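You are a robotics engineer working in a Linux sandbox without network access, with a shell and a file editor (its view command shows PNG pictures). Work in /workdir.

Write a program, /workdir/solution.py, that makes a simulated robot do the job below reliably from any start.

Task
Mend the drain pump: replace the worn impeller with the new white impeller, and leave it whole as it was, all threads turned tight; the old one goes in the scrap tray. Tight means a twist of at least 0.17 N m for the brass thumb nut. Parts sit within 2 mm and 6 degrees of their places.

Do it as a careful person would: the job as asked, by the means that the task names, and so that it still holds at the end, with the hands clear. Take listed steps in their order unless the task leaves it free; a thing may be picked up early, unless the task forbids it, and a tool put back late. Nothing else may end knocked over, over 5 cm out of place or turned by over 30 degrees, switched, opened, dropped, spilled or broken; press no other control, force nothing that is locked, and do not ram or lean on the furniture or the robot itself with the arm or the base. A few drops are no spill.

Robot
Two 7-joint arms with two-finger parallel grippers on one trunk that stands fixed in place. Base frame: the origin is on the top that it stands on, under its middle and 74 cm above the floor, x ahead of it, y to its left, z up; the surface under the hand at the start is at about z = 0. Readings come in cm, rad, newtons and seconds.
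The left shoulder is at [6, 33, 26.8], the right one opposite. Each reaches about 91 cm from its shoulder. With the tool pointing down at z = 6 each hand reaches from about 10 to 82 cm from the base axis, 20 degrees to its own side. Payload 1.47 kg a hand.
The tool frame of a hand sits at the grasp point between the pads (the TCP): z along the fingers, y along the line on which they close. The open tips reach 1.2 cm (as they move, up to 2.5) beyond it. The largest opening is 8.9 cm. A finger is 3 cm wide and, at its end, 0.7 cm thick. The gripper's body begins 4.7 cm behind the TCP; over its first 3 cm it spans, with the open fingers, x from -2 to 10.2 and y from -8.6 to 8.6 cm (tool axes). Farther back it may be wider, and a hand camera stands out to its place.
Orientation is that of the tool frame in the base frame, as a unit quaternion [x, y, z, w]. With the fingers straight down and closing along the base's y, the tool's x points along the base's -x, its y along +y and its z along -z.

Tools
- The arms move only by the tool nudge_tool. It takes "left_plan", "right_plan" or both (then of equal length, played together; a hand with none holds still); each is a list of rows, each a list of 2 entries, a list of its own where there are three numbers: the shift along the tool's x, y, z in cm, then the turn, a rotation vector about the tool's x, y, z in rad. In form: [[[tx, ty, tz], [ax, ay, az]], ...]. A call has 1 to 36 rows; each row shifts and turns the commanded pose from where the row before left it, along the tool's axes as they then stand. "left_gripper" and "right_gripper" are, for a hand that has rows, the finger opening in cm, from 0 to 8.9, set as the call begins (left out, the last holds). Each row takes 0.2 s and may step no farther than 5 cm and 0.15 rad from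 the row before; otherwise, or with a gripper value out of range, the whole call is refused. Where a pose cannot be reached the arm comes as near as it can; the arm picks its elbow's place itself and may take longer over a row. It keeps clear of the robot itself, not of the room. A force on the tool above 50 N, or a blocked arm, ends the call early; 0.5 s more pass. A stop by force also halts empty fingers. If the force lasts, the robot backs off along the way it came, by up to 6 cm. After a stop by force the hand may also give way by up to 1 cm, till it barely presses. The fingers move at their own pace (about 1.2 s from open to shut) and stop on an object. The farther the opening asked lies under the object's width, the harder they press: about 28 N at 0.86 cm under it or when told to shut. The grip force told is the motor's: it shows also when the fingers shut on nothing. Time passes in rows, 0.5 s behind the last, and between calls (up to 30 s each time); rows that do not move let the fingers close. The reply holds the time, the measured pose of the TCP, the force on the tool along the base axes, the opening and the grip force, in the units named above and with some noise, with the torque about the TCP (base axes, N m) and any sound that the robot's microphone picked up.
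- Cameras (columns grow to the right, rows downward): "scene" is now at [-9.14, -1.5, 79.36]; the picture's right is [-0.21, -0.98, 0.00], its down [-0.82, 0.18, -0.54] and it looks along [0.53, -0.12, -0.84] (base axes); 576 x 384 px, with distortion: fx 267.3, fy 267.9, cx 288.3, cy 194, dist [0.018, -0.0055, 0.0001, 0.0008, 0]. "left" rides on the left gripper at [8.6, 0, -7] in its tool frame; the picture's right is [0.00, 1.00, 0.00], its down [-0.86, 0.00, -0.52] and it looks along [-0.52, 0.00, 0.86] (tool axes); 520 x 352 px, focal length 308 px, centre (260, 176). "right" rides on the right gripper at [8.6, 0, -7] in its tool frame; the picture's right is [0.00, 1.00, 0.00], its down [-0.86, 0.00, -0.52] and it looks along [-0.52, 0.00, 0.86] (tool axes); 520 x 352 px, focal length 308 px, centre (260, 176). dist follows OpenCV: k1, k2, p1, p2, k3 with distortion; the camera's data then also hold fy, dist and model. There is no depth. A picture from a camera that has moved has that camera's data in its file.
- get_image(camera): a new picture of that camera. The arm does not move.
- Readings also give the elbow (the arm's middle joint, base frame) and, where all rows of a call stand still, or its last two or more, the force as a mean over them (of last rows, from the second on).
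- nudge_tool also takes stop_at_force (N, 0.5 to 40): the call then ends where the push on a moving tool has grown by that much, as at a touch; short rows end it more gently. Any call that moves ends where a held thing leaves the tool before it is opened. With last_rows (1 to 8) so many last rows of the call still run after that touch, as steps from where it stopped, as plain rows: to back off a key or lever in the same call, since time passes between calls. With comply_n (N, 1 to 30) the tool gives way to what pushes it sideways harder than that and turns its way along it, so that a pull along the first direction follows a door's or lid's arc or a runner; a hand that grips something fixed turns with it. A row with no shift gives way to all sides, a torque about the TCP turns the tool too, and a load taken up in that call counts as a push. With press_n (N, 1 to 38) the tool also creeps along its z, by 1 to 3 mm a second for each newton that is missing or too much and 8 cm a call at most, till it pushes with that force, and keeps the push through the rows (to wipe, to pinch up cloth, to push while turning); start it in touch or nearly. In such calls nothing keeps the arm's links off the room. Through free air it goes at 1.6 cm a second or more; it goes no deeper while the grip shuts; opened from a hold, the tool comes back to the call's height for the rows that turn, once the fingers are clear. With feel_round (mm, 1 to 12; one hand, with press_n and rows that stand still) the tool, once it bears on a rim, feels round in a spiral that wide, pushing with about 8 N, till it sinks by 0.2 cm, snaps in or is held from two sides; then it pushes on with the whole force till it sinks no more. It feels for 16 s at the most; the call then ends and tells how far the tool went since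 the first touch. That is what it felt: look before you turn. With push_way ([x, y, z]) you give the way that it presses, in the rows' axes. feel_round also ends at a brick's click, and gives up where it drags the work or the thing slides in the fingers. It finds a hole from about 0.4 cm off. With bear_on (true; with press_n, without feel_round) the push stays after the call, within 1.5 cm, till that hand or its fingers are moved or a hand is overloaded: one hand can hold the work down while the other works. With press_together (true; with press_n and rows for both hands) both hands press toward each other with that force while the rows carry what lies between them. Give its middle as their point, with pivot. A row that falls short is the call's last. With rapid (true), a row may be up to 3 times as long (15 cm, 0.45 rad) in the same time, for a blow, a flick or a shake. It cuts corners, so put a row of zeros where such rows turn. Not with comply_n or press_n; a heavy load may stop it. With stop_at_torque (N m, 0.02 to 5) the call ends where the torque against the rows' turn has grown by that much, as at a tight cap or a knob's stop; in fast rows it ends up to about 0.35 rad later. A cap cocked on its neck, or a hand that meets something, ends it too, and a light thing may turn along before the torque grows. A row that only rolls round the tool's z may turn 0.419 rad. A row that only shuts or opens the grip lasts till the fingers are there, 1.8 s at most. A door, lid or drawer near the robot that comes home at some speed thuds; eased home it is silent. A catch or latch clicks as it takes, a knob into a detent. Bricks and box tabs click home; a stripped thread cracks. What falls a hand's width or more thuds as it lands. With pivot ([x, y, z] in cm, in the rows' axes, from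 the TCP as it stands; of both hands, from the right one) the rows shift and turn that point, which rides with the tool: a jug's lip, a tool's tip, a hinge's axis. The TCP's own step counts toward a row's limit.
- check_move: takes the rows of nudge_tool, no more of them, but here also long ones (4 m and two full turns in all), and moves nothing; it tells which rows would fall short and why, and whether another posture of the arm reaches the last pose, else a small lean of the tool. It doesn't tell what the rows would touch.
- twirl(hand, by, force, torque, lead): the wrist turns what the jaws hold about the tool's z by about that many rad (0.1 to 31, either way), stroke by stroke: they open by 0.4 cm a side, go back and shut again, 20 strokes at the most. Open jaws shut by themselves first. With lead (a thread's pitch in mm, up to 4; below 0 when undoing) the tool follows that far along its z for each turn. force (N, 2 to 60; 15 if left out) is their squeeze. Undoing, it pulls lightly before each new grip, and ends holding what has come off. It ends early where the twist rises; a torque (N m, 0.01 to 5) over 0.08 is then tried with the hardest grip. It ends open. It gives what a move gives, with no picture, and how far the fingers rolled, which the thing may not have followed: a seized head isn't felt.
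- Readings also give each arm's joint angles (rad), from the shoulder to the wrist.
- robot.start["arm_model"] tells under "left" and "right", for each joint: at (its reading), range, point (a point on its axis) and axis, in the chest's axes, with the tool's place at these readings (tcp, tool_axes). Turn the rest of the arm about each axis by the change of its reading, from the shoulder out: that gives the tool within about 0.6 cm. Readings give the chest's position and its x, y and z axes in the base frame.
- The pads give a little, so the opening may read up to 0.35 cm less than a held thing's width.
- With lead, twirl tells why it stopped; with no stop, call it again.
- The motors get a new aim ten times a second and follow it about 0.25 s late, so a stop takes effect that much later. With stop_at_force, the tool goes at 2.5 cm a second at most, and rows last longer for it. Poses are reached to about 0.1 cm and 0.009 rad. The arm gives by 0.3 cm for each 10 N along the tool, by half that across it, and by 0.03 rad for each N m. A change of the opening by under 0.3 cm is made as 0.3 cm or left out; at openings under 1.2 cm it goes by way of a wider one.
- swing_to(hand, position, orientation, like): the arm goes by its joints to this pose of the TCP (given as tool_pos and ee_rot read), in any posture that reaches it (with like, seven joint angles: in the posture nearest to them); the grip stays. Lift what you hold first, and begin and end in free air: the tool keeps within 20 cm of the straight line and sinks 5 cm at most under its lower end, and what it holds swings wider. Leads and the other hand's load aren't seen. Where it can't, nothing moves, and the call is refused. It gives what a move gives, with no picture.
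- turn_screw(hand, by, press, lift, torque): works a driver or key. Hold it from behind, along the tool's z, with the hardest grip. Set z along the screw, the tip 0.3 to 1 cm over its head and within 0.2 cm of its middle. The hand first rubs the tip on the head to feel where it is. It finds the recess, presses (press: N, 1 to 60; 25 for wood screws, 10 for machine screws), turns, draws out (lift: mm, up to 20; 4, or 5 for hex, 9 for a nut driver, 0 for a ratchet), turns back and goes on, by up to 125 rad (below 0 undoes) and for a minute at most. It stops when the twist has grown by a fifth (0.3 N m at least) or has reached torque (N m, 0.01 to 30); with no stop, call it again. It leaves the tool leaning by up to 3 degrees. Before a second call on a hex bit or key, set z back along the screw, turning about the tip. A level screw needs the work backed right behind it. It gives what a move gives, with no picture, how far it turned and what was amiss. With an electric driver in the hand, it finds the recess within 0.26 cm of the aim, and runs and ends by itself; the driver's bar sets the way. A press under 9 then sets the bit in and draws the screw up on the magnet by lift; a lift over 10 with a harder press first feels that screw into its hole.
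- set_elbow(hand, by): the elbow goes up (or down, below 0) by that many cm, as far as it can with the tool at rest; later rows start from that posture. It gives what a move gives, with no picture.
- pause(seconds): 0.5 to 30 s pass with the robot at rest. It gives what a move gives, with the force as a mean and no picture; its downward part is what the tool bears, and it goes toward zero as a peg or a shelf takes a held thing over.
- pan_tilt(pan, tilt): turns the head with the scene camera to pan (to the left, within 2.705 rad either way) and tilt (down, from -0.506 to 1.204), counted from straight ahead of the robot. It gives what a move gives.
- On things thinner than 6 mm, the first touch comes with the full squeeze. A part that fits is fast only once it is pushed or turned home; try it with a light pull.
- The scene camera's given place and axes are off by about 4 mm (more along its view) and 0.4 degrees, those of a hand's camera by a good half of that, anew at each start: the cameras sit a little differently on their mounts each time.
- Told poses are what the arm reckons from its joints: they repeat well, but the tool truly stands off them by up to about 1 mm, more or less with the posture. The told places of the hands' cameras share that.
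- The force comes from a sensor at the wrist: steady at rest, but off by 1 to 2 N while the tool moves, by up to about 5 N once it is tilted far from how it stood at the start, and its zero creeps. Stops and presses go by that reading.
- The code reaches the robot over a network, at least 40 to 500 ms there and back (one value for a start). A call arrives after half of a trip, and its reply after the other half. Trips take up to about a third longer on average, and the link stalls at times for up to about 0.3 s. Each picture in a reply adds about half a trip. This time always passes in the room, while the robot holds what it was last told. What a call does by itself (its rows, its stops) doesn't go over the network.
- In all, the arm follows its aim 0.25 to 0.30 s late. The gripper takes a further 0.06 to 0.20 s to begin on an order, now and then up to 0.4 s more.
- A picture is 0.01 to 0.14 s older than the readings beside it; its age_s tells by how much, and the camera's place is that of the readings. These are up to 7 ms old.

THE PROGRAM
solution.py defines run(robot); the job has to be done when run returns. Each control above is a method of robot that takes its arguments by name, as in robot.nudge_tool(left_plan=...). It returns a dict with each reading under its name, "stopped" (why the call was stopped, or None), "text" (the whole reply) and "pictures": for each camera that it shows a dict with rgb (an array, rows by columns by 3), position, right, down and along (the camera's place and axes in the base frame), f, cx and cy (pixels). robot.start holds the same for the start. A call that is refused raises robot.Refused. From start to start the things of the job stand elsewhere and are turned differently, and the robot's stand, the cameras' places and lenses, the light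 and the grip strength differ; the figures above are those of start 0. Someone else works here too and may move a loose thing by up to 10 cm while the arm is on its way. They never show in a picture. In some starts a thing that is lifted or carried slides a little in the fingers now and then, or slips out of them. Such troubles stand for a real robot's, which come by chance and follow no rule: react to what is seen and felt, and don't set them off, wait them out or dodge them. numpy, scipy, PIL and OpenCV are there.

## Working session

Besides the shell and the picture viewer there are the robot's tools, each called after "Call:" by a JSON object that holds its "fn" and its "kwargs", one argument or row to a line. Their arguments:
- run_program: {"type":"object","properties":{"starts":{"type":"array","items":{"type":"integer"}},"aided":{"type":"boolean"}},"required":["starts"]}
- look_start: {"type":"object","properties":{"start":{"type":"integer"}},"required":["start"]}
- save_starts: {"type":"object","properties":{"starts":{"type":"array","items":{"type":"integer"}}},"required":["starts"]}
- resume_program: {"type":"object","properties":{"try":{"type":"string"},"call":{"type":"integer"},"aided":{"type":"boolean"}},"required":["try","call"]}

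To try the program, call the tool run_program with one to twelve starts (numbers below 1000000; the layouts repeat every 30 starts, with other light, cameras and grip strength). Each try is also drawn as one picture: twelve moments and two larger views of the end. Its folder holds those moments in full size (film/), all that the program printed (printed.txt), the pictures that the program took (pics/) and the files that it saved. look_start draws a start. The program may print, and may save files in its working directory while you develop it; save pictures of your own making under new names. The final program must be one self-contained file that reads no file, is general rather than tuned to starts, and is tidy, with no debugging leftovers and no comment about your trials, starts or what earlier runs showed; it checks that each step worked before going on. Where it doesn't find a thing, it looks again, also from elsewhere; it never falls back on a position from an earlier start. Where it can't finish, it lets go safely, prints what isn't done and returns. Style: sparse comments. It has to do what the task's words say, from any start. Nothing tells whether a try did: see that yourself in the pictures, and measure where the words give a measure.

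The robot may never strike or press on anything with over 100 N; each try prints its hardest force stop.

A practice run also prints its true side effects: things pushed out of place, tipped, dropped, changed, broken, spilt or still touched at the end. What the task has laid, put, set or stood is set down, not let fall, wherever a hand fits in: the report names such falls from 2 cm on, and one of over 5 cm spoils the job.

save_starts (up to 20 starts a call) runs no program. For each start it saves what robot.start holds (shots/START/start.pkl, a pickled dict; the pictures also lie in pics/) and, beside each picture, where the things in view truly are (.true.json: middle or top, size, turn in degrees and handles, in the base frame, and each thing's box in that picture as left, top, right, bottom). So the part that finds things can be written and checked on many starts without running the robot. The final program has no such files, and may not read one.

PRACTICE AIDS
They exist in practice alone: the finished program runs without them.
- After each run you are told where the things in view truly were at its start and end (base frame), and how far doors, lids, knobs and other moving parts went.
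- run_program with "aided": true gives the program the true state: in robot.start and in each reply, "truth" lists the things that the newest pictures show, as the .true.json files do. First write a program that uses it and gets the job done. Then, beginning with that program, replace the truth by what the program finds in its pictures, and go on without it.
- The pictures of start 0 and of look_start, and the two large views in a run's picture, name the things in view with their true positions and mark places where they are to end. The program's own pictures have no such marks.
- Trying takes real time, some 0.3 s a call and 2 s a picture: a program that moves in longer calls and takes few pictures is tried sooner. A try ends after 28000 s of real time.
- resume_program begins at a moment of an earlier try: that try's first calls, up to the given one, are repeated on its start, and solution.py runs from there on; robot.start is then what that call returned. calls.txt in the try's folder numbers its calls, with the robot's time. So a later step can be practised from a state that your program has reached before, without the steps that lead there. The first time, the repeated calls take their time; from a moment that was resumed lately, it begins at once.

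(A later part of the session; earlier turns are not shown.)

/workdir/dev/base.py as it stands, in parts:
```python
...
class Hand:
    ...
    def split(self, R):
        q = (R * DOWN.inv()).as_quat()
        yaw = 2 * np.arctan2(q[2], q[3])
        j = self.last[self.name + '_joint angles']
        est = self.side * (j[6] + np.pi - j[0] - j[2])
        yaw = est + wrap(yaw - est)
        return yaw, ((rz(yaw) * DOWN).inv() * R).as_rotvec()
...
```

```bash
cd /workdir && t(){ sed 's/ | stops so far.*//; s/; the commanded pose.*//; s/stopped in row/STOP/; s/the force on the tool changed by as much as was asked/force/' | cut -c1-${1:-250}; }; for s in 2 4 8 12 13; do echo START $s; grep -n -B3 -A1 "AFTER SLIP" runs/026_start$s/trace.txt | grep -v "get_image\|AFTER" | t 260; done; echo; python3 - <<'EOF'
import glob,re
for f in sorted(glob.glob('/workdir/runs/02[256]_start*/trace.txt')):
    out=[];cur=None
    for l in open(f):
        if l.startswith('== unscrew'): cur=['U',0,0]; out.append(cur)
        elif l.startswith('== tighten'): cur=['T',0,0]; out.append(cur)
        m=re.search(r'fingers rolled: ([-\d.]+)',l)
        if m: cur[1]+=abs(float(m.group(1))); cur[2]+=1
    print(f.split('/')[-2],' '.join(f'{a}{b:.0f}/{c}' for a,b,c in out))
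EOF
```

```text
START 2
132-== set_down second thumb nut
133-#78 nudge r n3  t522 p[36.11, -23.96, 4.0] y2.56 l[-0.0, 0.01] F[0.5, -0.5, 0.5] w0.0 g22.4 j7 0.955 STOP 3 (right hand): the held thing left the tool
136-!! set_down: the second thumb nut slipped out of the fingers [([18.0, -6.0, 0.8], 160.0, 0, [0.0, 1.5]), ([36.0, -24.0, 0.8], 102.0, 0, [0.0, 1.5])]
START 4
268-   held [-0.02, 0.03, 4.4] [0.002, 0.003, 0.0] [31.74, 5.06, 15.5] yaw 0.0 tilt 0.1 [([31.7, 5.0, 17.7], -90.0, 0, [15.5, 19.9])]
269-#151 nudge r n11  t937 p[43.0, 10.9, 14.7] y0.00 l[0.0, -0.0] F[0.4, -0.6, 0.0] w0.0 g16.4 j7 -2.138 heard: thud | STOP 8 (right hand): the held thing left the tool
272-!! park: the lid slipped out of the fingers [([41.2, 11.2, 2.2], -79.0, 0, [0.0, 4.4])]
--
316-#172 nudge r n1 {'right_gripper': 0.0} t965 p[41.25, 11.2, 4.38] y3.34 l[0.0, -0.0] F[0.7, -0.4, 0.1] w3.0 g28.4 j7 0.681 
317-#173 nudge r n5  t967 p[41.22, 11.27, 8.43] y3.34 l[0.0, 0.0] F[0.3, -0.4, -0.1] w0.0 g6.2 j7 0.686 STOP 5 (right hand): the held thing left the tool
320-!! fetch: the lid slipped out of the fingers [([41.2, 11.2, 2.2], -78.0, 0, [0.0, 4.4])]
START 8
443-   held [-0.06, 0.01, 2.91] [0.005, 0.001, -1.572] [25.89, 9.97, 3.92] yaw -90.1 tilt 0.1 [([36.8, 5.4, 13.6], -84.0, 0, [12.8, 14.3]), ([25.8, 9.9, 4.8], 50.0, 0, [4.0, 5.5])]
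444-#221 nudge l n10  t869 p[28.73, 4.89, 18.57] y-0.00 l[0.0, 0.0] F[0.1, -0.2, -0.7] w0.0 g18.3 j7 -2.274 heard: thud | STOP 5 (left hand): the held thing left the tool
447-!! fit: the second thumb nut slipped out of the fingers []
START 12
53-   held [-0.08, 0.01, 2.84] [-0.015, -0.029, 1.403] [36.79, 0.38, 15.77] yaw -0.3 tilt 1.2 [([36.8, 0.4, 16.5], 9.0, 0, [15.8, 17.3]), ([36.8, -10.4, 13.5], -90.0, 0, [12.8, 14.3])]
54-#32 nudge l n15  t244 p[29.99, -18.16, 10.04] y3.31 l[0.01, 0.03] F[0.5, 0.0, 0.7] w0.0 g17.6 j7 1.545 heard: thud | STOP 15 (left hand): the held thing left the tool
57-!! park: the first thumb nut slipped out of the fingers [([30.2, -18.4, 1.3], 161.0, 90, [-0.1, 2.6]), ([36.8, -10.4, 13.5], -90.0, 0, [12.8, 14.3])]
START 13
261-   held [-0.03, -0.01, 2.69] [-0.003, 0.0, 1.574] [25.51, 8.3, 3.96] yaw 20.6 tilt 0.0 [([25.5, 8.3, 5.1], 21.0, 0, [4.0, 6.3])]
262-#129 nudge r n12  t596 p[36.47, -4.3, 18.22] y-1.56 l[0.0, 0.01] F[-0.4, -0.2, 0.2] w2.08 g1.2 j7 -0.894 heard: thud | STOP 10 (right hand): the held thing left the tool
265-!! fit: the white impeller slipped out of the fingers [([22.6, 29.7, 1.3], 89.0, 153, [-1.0, 3.6])]

022_start0 U45/4 U40/3
022_start1 U41/4 U45/4 T37/3 T38/3
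022_start15 
022_start18 U43/3 U40/3
022_start2 
022_start22 U46/4 U39/3
022_start27 U50/5 U50/4 T38/3 T41/3
022_start3 
022_start4 
022_start5 U39/3 U39/3 T38/3 T38/3
022_start7 U40/3 U39/3 T43/3
022_start9 U44/4
025_start0 U41/4 U48/4
025_start10 U40/3 U39/3
025_start15 U42/4 U44/4
025_start18 U48/4 U45/4
025_start2 U39/3 U40/3
025_start22 U39/3 U42/3
025_start3 U42/3 U39/3
025_start4 U54/5 U43/3
025_start6 U47/4 U38/3
025_start7 U40/3 U52/4
025_start8 U40/3 U40/3
025_start9 U43/4 U46/4
026_start0 U38/3 U42/3 T40/3 T39/3
026_start10 U43/3 U42/3 T43/3 T38/3
026_start12 U39/3
026_start13 U40/3 U39/3
026_start15 U42/3 U41/3 T41/3 U43/3 T37/3 U40/3 T38/3 U40/4 T37/3 T43/4
026_start2 U42/3 U39/3 T37/3 T38/3
026_start3 U39/3 U39/3 T38/3 T38/3
026_start4 U42/3 U93/7 U9/1 T38/3 T44/4
026_start6 U39/3 U45/4 T41/3 T37/3
026_start7 
026_start8 U39/3 U42/3 T37/3 T99/6 U2/1 T96/6 U3/1 T96/6 U2/1 T98/6 U3/1 T98/6 U3/1 T98/6
026_start9 U46/4 U48/5 T37/3 T37/3
```

```bash
cd /workdir; ls; wc -l src/*.py; ls runs | tail -5; nproc; free -g
```

```text
__pycache__
build.sh
dev
pics
runs
shots
solution.py
src
start0
v
  259 src/a_geometry.py
  221 src/b_vision.py
  209 src/c_hand.py
  530 src/d_job.py
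   79 src/z_debug.py
 1298 total
026_start4
026_start6
026_start7
026_start8
026_start9
2
               total        used        free      shared  buff/cache   available
Mem:               3           0           3           0           0           3
Swap:              0           0           0
```

```bash
cd /workdir; cat src/a_geometry.py src/b_vision.py
```

```text
"""Replace the drain pump's worn impeller. Lengths are in cm, angles in rad, poses are 4 x 4 matrices."""
import cv2
import numpy as np
from numpy.linalg import inv, norm
from scipy.spatial.transform import Rotation

X, Y, Z = np.eye(3)
DOWN = np.diag([-1.0, 1.0, -1.0])
TURN = 2 * np.pi


class Mishap(Exception):
    """A step went wrong and may be tried again."""


class Stuck(Exception):
    """The job cannot go on."""


# Poses

def rot(vector):
    return cv2.Rodrigues(np.asarray(vector, float))[0]


def rotvec(R):
    return Rotation.from_matrix(R).as_rotvec()


def wrap(angle, period=TURN):
    return (angle + period / 2) % period - period / 2


def pose(p=(0, 0, 0), R=np.eye(3)):
    T = np.eye(4)
    T[:3, :3], T[:3, 3] = R, p
    return T


def upright(p, yaw=0.0):
    return pose(p, rot(Z * yaw))


def tool(p, yaw, lean=(0, 0, 0)):
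    return pose(p, rot(Z * yaw) @ DOWN @ rot(lean))


def yaw_and_lean(T):
    q = Rotation.from_matrix(T[:3, :3] @ DOWN).as_quat()
    yaw = 2 * np.arctan2(q[2], q[3])
    return yaw, rotvec(DOWN @ rot(-Z * yaw) @ T[:3, :3])


def nudged(T, shift, turn=(0, 0, 0)):
    return pose(T[:3, 3] + shift, rot(turn) @ T[:3, :3])


def raised(T, dz):
    return nudged(T, Z * dz)


def backed(T, by):
    return T @ pose(-Z * by)


def difference(A, B):
    return B[:3, 3] - A[:3, 3], rotvec(B[:3, :3] @ A[:3, :3].T)


def distance(A, B):
    return norm(B[:3, 3] - A[:3, 3])


def tilt(T):
    return np.arccos(np.clip(T[2, 2], -1, 1))


def slant(T):
    """How far a tool leans from pointing straight down."""
    return np.pi - tilt(T)


def move(T, P):
    return np.asarray(P) @ T[:3, :3].T + T[:3, 3]


def between(A, B, step):
    shift, turn = difference(A, B)
    n = int(max(norm(shift) / step, norm(turn) / min(0.14, step / 8))) + 1
    return [nudged(A, shift * i / n, turn * i / n) for i in range(1, n + 1)]


# Shapes

SKIN = 0.01


def line(a, b, gap):
    length = norm(b - a)
    n = max(0, int(length / gap - 0.3))
    return a + (np.arange(n)[:, None] + 1) / (n + 1) * (b - a), np.tile((b - a) / length, (n, 1))


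class Rod:
    """A solid cylinder from a to b; ends names the rims that show as edges."""

    def __init__(self, a, b, r, ends=(0, 1)):
        self.a, self.r, self.ends = np.array(a, float), r, ends
        self.h = norm(b - self.a)
        self.w = (b - self.a) / self.h
        self.u = np.cross(Y, self.w)
        self.v = np.cross(self.w, self.u)
        self.axes = np.c_[self.u, self.v, self.w]
        self.corners = np.vstack([self.rim(h, 24)[0] for h in (0, self.h)])

    def rim(self, h, n):
        t = (np.arange(n)[:, None] + 0.5) * TURN / n
        return (self.a + h * self.w + self.r * (np.cos(t) * self.u + np.sin(t) * self.v),
                np.cos(t) * self.v - np.sin(t) * self.u)

    def edges(self, eye, gap):
        out = [self.rim(end * self.h, max(10, int(TURN * self.r / gap))) for end in self.ends]
        du, dv, _ = (eye - self.a) @ self.axes
        if np.hypot(du, dv) > 1.05 * self.r:
            for side in (-1, 1):
                t = np.arctan2(dv, du) + side * np.arccos(self.r / np.hypot(du, dv))
                p = self.a + self.r * (np.cos(t) * self.u + np.sin(t) * self.v)
                out.append(line(p, p + self.h * self.w, gap))
        return out

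    def holds(self, P):
        q = (P - self.a) @ self.axes
        return (np.hypot(q[:, 0], q[:, 1]) < self.r + SKIN) & (abs(q[:, 2] - self.h / 2) < self.h / 2 + SKIN)

    def span(self, P, D):
        p, d = (P - self.a) @ self.axes, D @ self.axes
        a = (d[:, :2] ** 2).sum(1) + 1e-12
        b = (p[:, :2] * d[:, :2]).sum(1)
        root = np.sqrt(np.maximum(b * b - a * ((p[:, :2] ** 2).sum(1) - (self.r - SKIN) ** 2), 0))
        t = (np.array([[SKIN], [self.h - SKIN]]) - p[:, 2]) / (d[:, 2] + 1e-12)
        return np.maximum((-b - root) / a, t.min(0)), np.minimum((-b + root) / a, t.max(0))


class Box:
    """A solid box between two corners."""

    def __init__(self, a, b):
        self.lo, self.hi = np.minimum(a, b), np.maximum(a, b)
        self.corners = np.array([np.where([i & 1, i & 2, i & 4], self.hi, self.lo) for i in range(8)], float)

    def edges(self, eye, gap):
        return [line(self.corners[i], self.corners[i | b], gap) for i in range(8) for b in (1, 2, 4) if not i & b]

    def holds(self, P):
        return ((P > self.lo - SKIN) & (P < self.hi + SKIN)).all(1)

    def span(self, P, D):
        t = (np.array([self.lo + SKIN, self.hi - SKIN])[:, None] - P) / (D + 1e-12)
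        return t.min(0).max(1), t.max(0).min(1)

    def surface(self):
        P = np.stack(np.meshgrid(*[np.linspace(a, b, int((b - a) / 1.2) + 2) for a, b in zip(self.lo, self.hi)]), -1)
        return P[(np.isclose(P, self.lo) | np.isclose(P, self.hi)).any(-1)]


def post(r, z0, z1, y=0.0, ends=(0, 1)):
    return Rod((0, y, z0), (0, y, z1), r, ends)


def slab(x, y, z0, z1):
    return Box((-x / 2, -y / 2, z0), (x / 2, y / 2, z1))


def ring(r, z, y=0.0):
    return post(r, z, z + 1, y).rim(0, max(12, int(r * 32)))


class Shape:
    """Solids with their origin at the foot, and further circles that show on them."""

    def __init__(self, solids, rings=(), gap=0.25):
        self.solids, self.rings, self.gap = solids, list(rings), gap
        self.corners = np.vstack([s.corners for s in solids])
        self.cuts = np.cumsum([len(s.corners) for s in solids])[:-1]
        self.height = self.corners[:, 2].max()
        self.skeleton = np.vstack([self.corners] + [P for s in solids for P, _ in s.edges(X * 99, 0.5)])

    def hides(self, P, eye):
        out = np.zeros(len(P), bool)
        for solid in self.solids:
            t0, t1 = solid.span(P, eye - P)
            out |= np.minimum(t1, 1) > np.maximum(t0, 0) + 1e-5
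        return out

    def depth(self, eye, D):
        spans = [solid.span(eye[None], D) for solid in self.solids]
        return np.min([np.where(t1 > np.maximum(t0, 0), t0, 999) for t0, t1 in spans], 0)

    def edges(self, eye):
        """Points on the edges that can be seen from the eye, and the edges' directions there."""
        pieces = [(*e, np.full(len(e[0]), k)) for k, s in enumerate(self.solids) for e in s.edges(eye, self.gap)]
        pieces += [(*e, np.full(len(e[0]), -1)) for e in self.rings]
        P, D, owner = (np.concatenate(column) for column in zip(*pieces))
        seen = ~self.hides(P, eye)
        for k, solid in enumerate(self.solids):
            seen &= ~(solid.holds(P) & (owner != k) & (owner >= 0))
        return P[seen], D[seen]


STUDS = (5.4, -5.4)
STUD_TOP, SHAFT_TOP, PLATE_TOP, TRAY_FLOOR = 14.09, 8.5, 6.8, 0.35

NUT = Shape([post(0.68, 0, 0.47, ends=(0,)), post(1.25, 0.47, 1.44, ends=(0,))],
            [ring(0.3, 1.5), ring(1.185, 1.5)], 0.15)
LID = Shape([post(1.73, 0, 0.64, ends=(0,)), post(2.38, 0.64, 1.37), slab(2.19, 12.98, 0.64, 1.37),
             post(1.43, 1.37, 4.4), post(1.55, 3.7, 4.2, ends=())],
            [ring(1.17, 4.4)] + [ring(0.46, 1.37, y) for y in STUDS])
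HOUSING = Shape([post(2.9, 0, 2.91), post(2.2, 2.91, 5.17), slab(2.2, 13.0, 0, 0.64),
                 Rod((-2, 0, 1.42), (-5.87, 0, 1.42), 1.06, (1,)), Rod((-5.1, 0, 1.42), (-5.67, 0, 1.42), 1.14, ())]
                + [post(0.69, 0.64, 5.17, y) for y in STUDS],
                [ring(1.9, 5.17)] + [ring(0.38, 5.17, y) for y in STUDS])
IMPELLER = Shape([post(2.1, 0, 0.23), post(0.73, 0.23, 2.22), slab(0.29, 4.18, 0.23, 1.58),
                  slab(4.18, 0.29, 0.23, 1.58)], gap=0.15)
PLATE = Shape([post(4.18, 6.17, PLATE_TOP), slab(2.88, 13.24, 6.17, PLATE_TOP),
               post(0.19, PLATE_TOP, SHAFT_TOP, ends=(1,))]
              + [post(0.278, PLATE_TOP, STUD_TOP, y, (1,)) for y in STUDS],
              [ring(2.51, PLATE_TOP), ring(2.87, PLATE_TOP)])
MOTOR = Shape([slab(9.94, 11.9, 0, 1.09), slab(2.23, 16.4, 0, 0.5), slab(5.86, 9.66, 1.09, 6.1),
               Box((-4.7, -2.8, 1.09), (0, 2.8, 5.0))])
TRAY = Shape([slab(10.0, 12.0, 0, 2.8), slab(10.7, 12.7, 2.4, 2.8)])
LEAFLET = Shape([slab(19.3 * (1 - k / 12), 42.0, 26.5 * k / 12, 26.5 * (k + 1) / 12) for k in range(12)])
COLUMN = Shape([post(7.0, 0, 45.0)])
OVERHANG = Box((22, -14, 56), (60, -200, 120))  # the wall shelf over the back of the bench, in the pump's frame


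def fingertip(opening):
    """How far the tips reach beyond the TCP."""
    return np.sqrt(5.5 ** 2 - (opening / 2 - 0.9) ** 2) - 2.98


def fingers(opening):
    end, w = fingertip(opening), opening / 2
    return Shape([box for s in (-1, 1) for box in (
        Box((-1.6, s * (w - 0.03), end), (1.6, s * (w + 0.85), end - 2.0)),
        Box((-1.6, s * (w - 0.03), end - 1.5), (1.6, s * (w + 1.5), end - 6.0)),
        Box((-1.7, s * (w + 0.2), end - 3.9), (2.1, s * (w + 2.6), end - 7.0)),
        Box((-1.7, s * (w + 0.2), end - 4.9), (2.1, s * (w + 5.0), end - 8.0)))])


def gripper(opening):
    """The fingers, the gripper's body with its camera, and the wrist."""
    return fingers(opening).solids + [
        Box((-2.4, -5.1, -4.5), (2.9, 5.1, -8)), Box((-3.4, -4.8, -8), (3.4, 4.8, -15)),
        Box((-5.8, -1.8, -7.7), (-3, 1.8, -11.6)), Box((3, -1.5, -6), (10.7, 1.5, -12.5)),
        Box((-4, -4, -15), (4, 4, -30))]


def surface(boxes):
    return np.vstack([box.surface() for box in boxes])

# Vision

# Log ratios of red and blue to green, and log brightness, all relative to the table's wood.
COLOURS = {
    'wood': lambda r, b, light: (abs(r) < 0.1) & (abs(b) < 0.15) & (light > -0.6),
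    'blue': lambda r, b, light: (r < -0.33) & (b > 0.55),
    'red': lambda r, b, light: (r > 0.3) & (b > -0.1),
    'brass': lambda r, b, light: (r < 0.45) & ((b < -0.3) | (b + r < -0.15)),
    'glare': lambda r, b, light: (r < -0.08) & (r > -0.4) & (b < 0.6) & (light > 0.25),
    'pale': lambda r, b, light: (r < 0.0) & (r > -0.36) & (b > 0.13) & (b < 0.6) & (light > -1.4),
    'brown': lambda r, b, light: (abs(r) < 0.17) & (abs(b) < 0.22) & (light < -0.3),
}


def grown(mask, pixels):
    return cv2.dilate(mask.astype(np.uint8), np.ones((2 * pixels + 1,) * 2, np.uint8)) > 0


def blobs(mask, least=12):
    n, labels, stats, _ = cv2.connectedComponentsWithStats(mask.astype(np.uint8))
    order = np.argsort(-stats[1:, cv2.CC_STAT_AREA])[:25] + 1
    return [labels == k for k in order if stats[k, cv2.CC_STAT_AREA] >= least]


def hulls(masks, size):
    out = np.zeros(size, np.uint8)
    for mask in masks:
        cv2.fillConvexPoly(out, cv2.convexHull(cv2.findNonZero(mask.astype(np.uint8))), 1)
    return out > 0


def middle(mask):
    m = cv2.moments(mask.astype(np.uint8), True)
    return np.array([m['m10'], m['m01']]) / max(m['m00'], 1)


class View:
    """A picture with its camera. screens are the (shape, pose) pairs that ride in front of the lens."""

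    def __init__(self, picture):
        rgb = np.asarray(picture['rgb'], np.float32)
        self.size = rgb.shape[:2]
        self.f = np.array([picture['f'], picture.get('fy', picture['f'])])
        self.c = np.array([picture['cx'], picture['cy']]) - 0.5
        self.k = picture.get('dist', (0, 0))[:2]
        self.camera = pose(picture['position'], np.c_[picture['right'], picture['down'], picture['along']])
        self.tool, self.screens = None, []
        self.tone = cv2.GaussianBlur(rgb, (0, 0), 0.7)
        red, green, blue = np.log(self.tone + 6).transpose(2, 0, 1)
        self.chroma = np.stack([red - green, blue - green, green])
        woody = (abs(self.chroma[0] - 0.28) < 0.18) & (abs(self.chroma[1] + 0.53) < 0.25) & (green > 4.2)
        wood = np.median(self.chroma[:, woody], 1) if woody.mean() > 0.03 else np.array([0.26, -0.44, 4.95])
        self.chroma -= wood[:, None, None]

    def mask(self, colour):
        mask = COLOURS[colour](*self.chroma)
        if colour == 'brass':
            sides = cv2.morphologyEx(mask.astype(np.uint8), cv2.MORPH_OPEN, np.ones((3, 3), np.uint8)) > 0
            for glare in blobs(self.mask('glare')):
                if np.count_nonzero(grown(glare, 5) & sides) > 0.02 * np.count_nonzero(glare):
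                    mask |= grown(glare, 1)
        return hulls(blobs(mask), self.size) if colour == 'red' else mask

    def project(self, P):
        q = (P - self.camera[:3, 3]) @ self.camera[:3, :3]
        n = q[..., :2] / np.maximum(q[..., 2:], 0.5)
        r2 = np.minimum((n * n).sum(-1, keepdims=True), 3)
        return self.c + self.f * n * (1 + r2 * (self.k[0] + r2 * self.k[1]))

    def rays(self, uv):
        d = (uv - self.c) / self.f
        r2 = (d * d).sum(-1, keepdims=True)
        return np.concatenate([d / (1 + r2 * (self.k[0] + r2 * self.k[1])), r2 * 0 + 1], -1) @ self.camera[:3, :3].T

    def ground(self, uv, z=0.0):
        d = self.rays(uv)
        return self.camera[:3, 3] + d * (z - self.camera[2, 3]) / min(d[2], -1e-3)

    def inside(self, uv):
        return ((uv > 3) & (uv < np.array(self.size[::-1]) - 4)).all(-1)

    def silhouette(self, *items):
        mask = np.zeros(self.size, np.uint8)
        for shape, T in items:
            uv = np.clip(self.project(move(T, shape.corners)), -4000, 4000)
            for corners in np.split(np.round(uv * 16).astype(np.int32), shape.cuts):
                cv2.fillConvexPoly(mask, cv2.convexHull(corners), 1, shift=4)
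        return mask.view(bool)

    def unhidden(self, others=()):
        return ~grown(self.silhouette(*self.screens, *others), 1)

    def overlap(self, shape, T, blob, free):
        own = self.silhouette((shape, T)) & free
        return np.count_nonzero(own & blob) / (np.count_nonzero(own | blob) + 1)

    def share(self, colour, shape, T, others=()):
        """How much of the shape's visible area has that colour."""
        row, column = np.nonzero(self.silhouette((shape, T)) & self.unhidden())
        row, column = row[::len(row) // 1500 + 1], column[::len(row) // 1500 + 1]
        D = self.rays(np.c_[column, row])
        depths = [s.depth(move(inv(S), self.camera[:3, 3]), D @ S[:3, :3]) for s, S in ((shape, T), *others)]
        seen = np.argmin(depths, 0) == 0
        return np.count_nonzero(self.mask(colour)[row, column][seen]) / (np.count_nonzero(seen) + 1)

    def outline(self, shape, T, others=()):
        """The shape's visible edge points, with their pixels and the normals there."""
        eye = self.camera[:3, 3]
        P, D = shape.edges(move(inv(T), eye))
        W = move(T, P)
        uv = self.project(W)
        along = self.project(move(T, P + 0.01 * D)) - uv
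        length = norm(along, axis=1)
        keep = self.inside(uv) & (length > 0.015)
        for other, S in (*self.screens, *others):
            keep &= ~other.hides(move(inv(S), W), move(inv(S), eye))
        return P[keep], uv[keep], (along[keep] / length[keep, None])[:, ::-1] * [1, -1]

    def find_edges(self, uv, normal, reach):
        """How far along each normal the likeliest edge lies, and how strong it is.

        Over a long reach the outline is shifted as a whole."""
        if not len(uv):
            return np.zeros(0), np.zeros(0)
        s = np.arange(-reach - 1.5, reach + 1.6, 0.5)
        across = (uv[:, None] + s[:, None] * normal[:, None]).astype(np.float32)
        along = (normal[:, None, ::-1] * [1, -1]).astype(np.float32)
        profile = np.mean([cv2.remap(self.tone, across + k * along, None, cv2.INTER_LINEAR,
                                     borderMode=cv2.BORDER_REPLICATE) for k in (-1, 0, 1)], 0)
        slope = norm(profile[:, 2:] - profile[:, :-2], axis=2)
        s, inner = s[2:-2], slope[:, 1:-1]
        row = np.arange(len(uv))
        strength = inner / (profile[:, 2:-2].mean(2) + 30)
        if reach > 5:
            grid = np.mgrid[-reach:reach + 1, -reach:reach + 1].reshape(2, -1).T
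            shifts = grid[norm(grid, axis=1) <= reach] @ normal.T
            index = np.round((shifts - s[0]) * 2).astype(int)
            best = (strength / (strength + 0.08))[row, index].sum(1).argmax()
            return shifts[best], strength[row, index[best]]
        strength *= (inner >= slope[:, :-2]) & (inner > slope[:, 2:])
        best = (strength / (strength + 0.08) * np.exp(-(s / reach) ** 2)).argmax(1)
        a, b, c = (slope[row, best + k] for k in range(3))
        return s[best] + np.clip(0.25 * (a - c) / np.minimum(a - 2 * b + c, -1e-6), -0.25, 0.25), strength[row, best]


def adjust(scene, spread, reaches=(8, 4, 3, 2, 1.5, 1.5)):
    """Fit the numbers x of scene(x), a list of (view, shape, pose, others), to the edges in the pictures.

    Returns x and the share of the outline that lies on an edge."""
    stiffness = np.asarray(spread, float) ** -2
    x = np.zeros(len(spread))
    for reach in reaches:
        marks = []
        for view, shape, T, others in scene(x):
            P, uv, normal = view.outline(shape, T, others)
            shift, strength = view.find_edges(uv, normal, reach)
            marks.append((P, uv + shift[:, None] * normal, normal, strength))

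        def misses(at):
            return np.concatenate([((view.project(move(T, P)) - uv) * normal).sum(1)
                                   for (view, _, T, _), (P, uv, normal, _) in zip(scene(at), marks)])

        trust = np.concatenate([mark[3] for mark in marks]) ** 2
        trust /= trust + 0.05 ** 2
        first = misses(x)
        J = np.array([(misses(x + e * 1e-4) - first) * 1e4 for e in np.eye(len(x))]).T
        step = np.zeros(len(x))
        for _ in range(5):
            w = trust / (1 + ((first + J @ step) / (0.3 * reach)) ** 2) ** 2
            step = -np.linalg.solve(J.T @ (w[:, None] * J) + np.diag(stiffness), J.T @ (w * first) + x * stiffness)
        x = x + step
    return x, (trust * np.exp(-((first + J @ step) / 0.9) ** 2)).sum() / (len(trust) + 5)


def refine(views, shape, T, spread, others=(), axes=np.eye(3)):
    """Fit one shape's pose to the edges; spread is how far it may shift along and turn about the axes."""
    centre = pose(Z * shape.height / 2)

    def placed(x):
        return nudged(T @ centre, axes @ x[:3], axes @ x[3:]) @ inv(centre)

    x, score = adjust(lambda x: [(view, shape, placed(x), others) for view in views], spread)
    return placed(x), score


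def climb(merit, T, steps, rounds=4):
    """Improve a pose by steps, each a shift and a turn, that are halved from round to round."""
    best = merit(T)
    for size in 0.5 ** np.arange(rounds):
        for _ in range(12):
            tries = [nudged(T, s * np.array(shift), s * np.array(turn)) for shift, turn in steps for s in (size, -size)]
            merits = [merit(A) for A in tries]
            if max(merits) <= best:
                break
            best, T = max(merits), tries[int(np.argmax(merits))]
    return best, T


def match_blobs(view, shape, mask, free, rests, yaws, least=0.5):
    """Poses, at one of the rests, in which the shape's silhouette fits a blob of the mask; the best first."""
    found = []
    radius = norm(shape.corners[:, :2], axis=1).max()
    steps = [(X * radius / 8, 0 * Z), (Y * radius / 8, 0 * Z), (0 * Z, Z * 0.12)]
    for blob in blobs(mask & free):
        centre = middle(blob)
        for rest in rests:
            inner = move(rest, Z * shape.height / 2)
            target = view.ground(centre, inner[2])
            tries = []
            for yaw in yaws:
                T = upright(target * [1, 1, 0], yaw) @ pose(inner * [-1, -1, 0]) @ rest
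                own = view.silhouette((shape, T)) & free
                if not least < np.count_nonzero(blob) / (np.count_nonzero(own) + 1) * 1.3 < 2.6:
                    continue
                T = nudged(T, target - view.ground(middle(own), inner[2]))
                tries.append((view.overlap(shape, T, blob, free), T))
            for _, T in sorted(tries, key=lambda t: -t[0])[:2]:
                found.append(climb(lambda A: view.overlap(shape, A, blob, free), T, steps))
    return sorted((f for f in found if f[0] > least), key=lambda f: -f[0])
```

```bash
cd /workdir; cat src/c_hand.py src/z_debug.py; cat build.sh
```

```text
# Things and the room

class Thing:
    def __init__(self, name, shape, place=None):
        self.name, self.shape, self.pose, self.seated = name, shape, place, False


class Part(Thing):
    """A part of the pump, gripped across width round a band at that height, with the tips depth past it.

    seat is its place in the pump's frame; it looks the same again after a turn by period."""
    PAD_SPOTS = [(0, 1.2), (0, 0.6), (0.95, 0.45), (-0.95, 0.45)]

    def __init__(self, name, shape, colour, seat, width, band, depth, period, seated=True):
        super().__init__(name, shape)
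        self.colour, self.seat, self.width, self.band, self.period = colour, pose(seat), width, band, period
        self.reach, self.opening, self.seated = band - depth + fingertip(width), width + 1.2, seated

    def grips(self, T):
        turns = 8 if self.shape is NUT else 4
        return [T @ tool(Z * self.reach, TURN * k / turns) for k in range(turns)]

    def leaning_grips(self, T):
        """Grips for tight places: leaning, or with the band near an edge of the pads."""
        turns, out = 4 if self.shape is IMPELLER else 12, []
        closed = gripper(self.width + 0.3)
        corners = np.vstack([box.corners for box in closed])
        for yaw in np.arange(turns) * TURN / turns:
            for lean in (-0.6, -0.3, -0.12, 0, 0.12, 0.3, 0.6, 0.9):
                for x, depth in self.PAD_SPOTS:
                    grip = tool(Z * self.band, yaw, Y * lean) @ pose((x, 0, depth - fingertip(self.width)))
                    P = move(inv(grip), self.shape.skeleton)
                    if move(T @ grip, corners)[:, 2].min() > 0.2 and not any(box.holds(P).any() for box in closed):
                        out.append(T @ grip)
        return out


class Room:
    """A map of heights over the table, widened and raised by margins."""
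    CELL, CORNER, SIZE = 0.25, np.array([-20.0, -85.0]), (680, 440)

    def __init__(self, items, around, above):
        self.top = np.zeros(self.SIZE, np.float32)
        solids = [move(T, solid.corners) for shape, T in items for solid in shape.solids]
        for P in sorted(solids, key=lambda P: P[:, 2].max()):
            cv2.fillConvexPoly(self.top, cv2.convexHull(self.cells(P)), float(P[:, 2].max() + above))
        n = 2 * int(round(around / self.CELL)) + 1
        self.top = cv2.dilate(self.top, cv2.getStructuringElement(cv2.MORPH_ELLIPSE, (n, n)))

    def cells(self, P):
        cells = np.round((P[:, :2] - self.CORNER) / self.CELL)
        return np.clip(cells, 0, np.array(self.SIZE[::-1]) - 1).astype(np.int32)

    def clearance(self, P, floor=0.0):
        column, row = self.cells(P).T
        return (P[:, 2] - np.maximum(self.top[row, column], floor)).min()


# An arm

class Hand:
    """aim is the pose last commanded, pose the one measured; held is the load's pose in the tool frame."""

    def __init__(self, robot, name):
        self.robot, self.name = robot, name
        self.side = 1 if name == 'left' else -1
        self.base = np.array([6.0, 33.0 * self.side])
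        self.mount = self.pump = self.load = self.held = None
        self.read(robot.start)
        self.resync()

    def read(self, reply):
        self.pose = pose(reply[self.name + '_tool_pos'], Rotation.from_quat(reply[self.name + '_ee_rot']).as_matrix())
        self.width = reply[self.name + '_gripper_width']
        self.force = np.array(reply[self.name + '_force'])
        self.joints = reply[self.name + '_joint angles']

    def resync(self):
        self.aim, self.samples = self.pose, 0

    def call(self, control, **arguments):
        reply = getattr(self.robot, control)(**arguments)
        self.read(reply)
        stopped = reply['stopped'] or ''
        if stopped or control != 'nudge_tool' or 'press_n' in arguments:
            self.resync()
        if self.load and ('left the tool' in stopped or self.width < 1.0):
            part, self.load = self.load, None
            part.pose = self.pose @ self.held
            self.resync()
            raise Mishap(f'the {part.name} slipped out of the fingers')
        return stopped

    def rows(self, path):
        steps = [inv(A) @ B for A, B in zip([self.aim, *path], path)]
        return [[step[:3, 3].tolist(), rotvec(step[:3, :3]).tolist()] for step in steps]

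    def follow(self, path, opening=None, **options):
        if opening is not None:
            options[self.name + '_gripper'] = float(opening)
        for first in range(0, len(path), 36):
            piece = path[first:first + 36]
            rows, self.aim = self.rows(piece), piece[-1]
            stopped = self.call('nudge_tool', **{self.name + '_plan': rows}, **options)
            if stopped:
                return stopped
        return ''

    def glide(self, path, opening=None):
        """Follow a path through free air. Its end shows where the commanded pose truly stands."""
        stopped = self.follow(path, opening)
        shift, turn = difference(self.aim, self.pose)
        if stopped or norm(shift) > 2.5 or norm(turn) > 0.2:
            self.resync()
            raise Mishap(f'the {self.name} arm did not get to its goal')
        self.samples = min(self.samples + 1, 5) if norm(shift) < 0.2 else 1
        self.aim = nudged(self.aim, shift / self.samples, turn / self.samples)

    def go(self, T, step=2.0, opening=None):
        self.glide(between(self.aim, T, step), opening)

    def touch(self, T, force, step=0.4):
        """Move towards T and tell whether a push of that force ended the move."""
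        return bool(self.follow(between(self.aim, T, step), stop_at_force=force))

    def press(self, force, seconds, **options):
        self.follow([self.aim] * int(seconds / 0.2), press_n=force, **options)

    def grip(self, opening):
        self.follow([self.aim], opening)

    def release(self):
        part, self.load = self.load, None
        part.pose = self.pose @ self.held
        self.grip(part.opening)

    def look(self):
        view = View(self.robot.get_image(camera=self.name)['pictures'][self.name])
        if self.mount is None:
            self.mount = inv(self.pose) @ view.camera
        view.tool, view.camera = self.pose, self.pose @ self.mount
        view.screens = [(fingers(self.width), self.pose)]
        return view

    def bulk(self, opening=None):
        """Points on the gripper and its load, in the tool frame."""
        points = surface(gripper(max(self.width, opening or 0)))
        return np.vstack([points, move(self.held, self.load.shape.skeleton)]) if self.load else points

    def polar(self, T):
        dx, dy = T[:2, 3] - self.base
        return np.hypot(dx, dy), np.arctan2(dy, dx)

    def roll(self, T):
        """The wrist's roll at that pose, counted from one end of its range."""
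        return self.side * (yaw_and_lean(T)[0] - self.polar(T)[1]) % TURN

    def strain(self, T):
        """0 for a pose that the arm takes with ease, 1 at the limits of its reach or wrist."""
        radius, roll = self.polar(backed(T, 24))[0], self.roll(T)
        return max(0, (30 - radius) / 10, (radius - 60) / 15, (0.9 - roll) / 0.6, (roll - 4.8) / 0.8)

    def state(self, T):
        """A pose as radius and bearing from the arm's base, height, yaw within the wrist's range, and lean."""
        radius, bearing = self.polar(T)
        return np.r_[radius, bearing, T[2, 3], bearing + self.side * self.roll(T), yaw_and_lean(T)[1]]

    def poses(self, states):
        return [tool([*self.base + s[0] * np.array([np.cos(s[1]), np.sin(s[1])]), s[2]], s[3], s[4:]) for s in states]

    @staticmethod
    def through(stops):
        states = [stops[0]]
        for a, b in zip(stops, stops[1:]):
            d = b - a
            steps = max(norm([d[0], max(a[0], b[0]) * d[1], d[2]]) / 3.5, (abs(d[3]) + norm(d[4:])) / 0.13)
            states += list(np.linspace(a, b, int(np.ceil(steps - 0.01)) + 1)[1:])
        return np.array(states)

    def route(self, T, rooms=(), pump=None, opening=None):
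        """Round the arm's base to T, out from under the shelf, over the first of the rooms that needs no detour."""
        a, b = self.state(self.aim), self.state(T)
        wound = self.side * (self.joints[6] + np.pi - self.joints[0] - self.joints[2])
        a[3] = wound + wrap(a[3] - wound)
        if not rooms or norm((T - self.aim)[:2, 3]) < 1.5 and norm(b[3:] - a[3:]) < 0.3:
            return self.poses(self.through([a, b])[1:]) or [T]
        bulk, options = self.bulk(opening), []
        wrist = bulk[bulk[:, 2] < -29]
        for radius, share in [(99, 0)] + [(r, s) for r in (44, 37, 30) for s in (0, 0.2, 0.4)]:
            stops = a + np.outer([0, share, 1 - share, 1], b - a)
            stops[1:3, 0] = np.minimum(stops[1:3, 0], radius)
            states = self.through(stops)
            clouds = [move(A, bulk) for A in self.poses(states)]
            apart = np.maximum(abs(np.subtract.outer(*[np.arange(len(states))] * 2)) - 1, 0)
            for rank, room in enumerate(rooms):
                least = states[:, 2] - [room.clearance(P, 6.0) for P in clouds]
                lifted = states.copy()
                lifted[:, 2] = np.maximum(states[:, 2], (least - 2.5 * apart).max(1))
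                path = self.poses(self.through([a, *lifted, b])[1:])
                overhung = sum(OVERHANG.holds(move(inv(pump) @ A, wrist)).any() for A in path)
                options.append((len(path) + 6 * rank + 30 * overhung, path))
        return min(options, key=lambda option: option[0])[1]

    def can_follow(self, path):
        coarse = [path[i] for i in np.unique(np.linspace(0, len(path) - 1, 30).astype(int))]
        reply = self.robot.check_move(**{self.name + '_plan': self.rows(coarse)})
        return reply['text'].startswith('every row is in reach')



# ---- development tracing ----
import time as _time, pickle as _pickle, traceback as _tb
_S = dict(n=0, truth={}, t=0, job=None)
def _f(a, d=2): return np.round(np.asarray(a, float), d).tolist()
def _pose(T):
    if T is None: return None
    return f'{_f(T[:3,3])} yaw {np.degrees(np.arctan2(T[1,0],T[0,0])):.1f} tilt {np.degrees(tilt(T)):.1f}'
class _Robot:
    def __init__(self, r): self.r = r; self.start = r.start; self.Refused = r.Refused
    def __getattr__(self, name):
        def f(**kw):
            rep = getattr(self.r, name)(**kw); _S['n'] += 1
            if 'truth' in rep: _S['truth'] = rep['truth']
            h = kw.get('hand') or ('left' if 'left_plan' in kw else 'right' if 'right_plan' in kw else None)
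            o = {k: v for k, v in kw.items() if 'plan' not in k and k != 'hand'}
            if name == 'check_move':
                if not rep['text'].startswith('every'): print(f"#{_S['n']} check_move {h}", rep['text'][:300].replace('\n', ' | '))
            elif h:
                T = pose(rep[h + '_tool_pos'], Rotation.from_quat(rep[h + '_ee_rot']).as_matrix()); y, l = yaw_and_lean(T)
                std = ('time_s', 'left_', 'right_', 'chest', 'head', 'left j', 'right j')
                extra = ' | '.join(x for x in rep['text'].split('\n') if x and not x.startswith(std))
                print(f"#{_S['n']} {name[:5]} {h[0]} n{len(kw.get(h + '_plan', []))} {o or ''} t{rep['time_s']:.0f} p{rep[h + '_tool_pos']} y{y:.2f} l{_f(l[:2])} F{rep[h + '_force']} w{rep[h + '_gripper_width']} g{rep[h + '_grasp_force']} j7 {rep[h + '_joint angles'][6]} {extra[:400]}")
            else: print(f"#{_S['n']} {name} {o}")
            return rep
        return f
_NAMES = {'thumb': 'nut', 'lid': 'lid', 'housing': 'housing', 'worn': 'worn', 'white': 'white', 'tray': 'tray'}
def _true(name):
    key = next((v for k, v in _NAMES.items() if k in name), '?')
    return [(t['centre'], t.get('yaw'), t.get('tilt'), t.get('foot_top_z')) for t in _S['truth'] if key in t['name'] and 'centre' in t]
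_refine = refine
def refine(views, shape, T, spread, others=(), **k):
    A, s = _refine(views, shape, T, spread, others, **k)
    print(f'     refine {s:.2f} {_pose(A)} moved {_f(difference(T, A)[0])}')
    return A, s
_adjust = adjust
def adjust(scene, spread, *a):
    x, s = _adjust(scene, spread, *a)
    if len(x) > 6: print('     adjust %.2f' % s, _f(x, 3))
    return x, s
def _trace(name):
    g = getattr(Job, name)
    def f(self, *a, **k):
        _S['job'] = self
        part = next((p for p in a if isinstance(p, Thing)), None)
        if name not in ('check_hold', 'recognise', 'sightings'): print(f'== {name} {part.name if part else ""}')
        try: r = g(self, *a, **k)
        except Mishap as e:
            if 'slipped' in str(e) and not getattr(e, 'shown', 0):
                self.hand.look(); print('   AFTER SLIP', [(t['name'], t.get('centre'), t.get('tilt')) for t in _S['truth']])
            if not getattr(e, 'shown', 0): print(f'!! {name}: {e}', _true(part.name) if part else ''); e.shown = 1
            raise
        if name == 'check_hold':
            h = self.hand; print('   held', _f(h.held[:3, 3]), _f(rotvec(DOWN @ h.held[:3, :3]), 3), _pose(h.pose @ h.held), _true(h.load.name))
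        if name == 'recognise': print('   recognised', part.name, _pose(r), _true(part.name))
        if name == 'sightings': print('   sightings', part.name, [_pose(T) for T in r[:3]])
        if name in ('set_down', 'check_seat'): print('   now', _pose(part.pose), _true(part.name))
        return r
    setattr(Job, name, f)
for _n in 'survey calibrate sightings recognise approach fetch unscrew check_hold park set_down scrap fit push_home tighten check_seat withdraw'.split(): _trace(_n)
_look = Hand.look; _V = []
def _l(self):
    v = _look(self); j = _S['job']
    _V.append(dict(n=_S['n'], hand=self.name, tool=v.tool, camera=v.camera, width=self.width, load=self.load and self.load.name, held=self.held, things={t.name: t.pose for t in j.things}, truth=_S['truth']))
    return v
Hand.look = _l
_run = run
def run(robot):
    import io, contextlib
    buf = io.StringIO(); t0 = _time.process_time()
    try:
        with contextlib.redirect_stdout(buf): _run(_Robot(robot))
    except Exception:
        buf.write(_tb.format_exc()); print(_tb.format_exc()[-900:])
    text = buf.getvalue(); open('trace.txt', 'w').write(text); _pickle.dump(_V, open('views.pkl', 'wb'))
    for l in text.split('\n'):
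        if l.startswith(('Trying', 'Stopped', 'The arm')): print(l[:200])
    print('cpu %.0f' % (_time.process_time() - t0))
#!/bin/sh
cd /workdir; cat src/a_geometry.py src/b_vision.py src/c_hand.py src/d_job.py > solution.py
[ "$1" = clean ] || cat src/z_debug.py >> solution.py
python -m py_compile solution.py && wc -l solution.py
```

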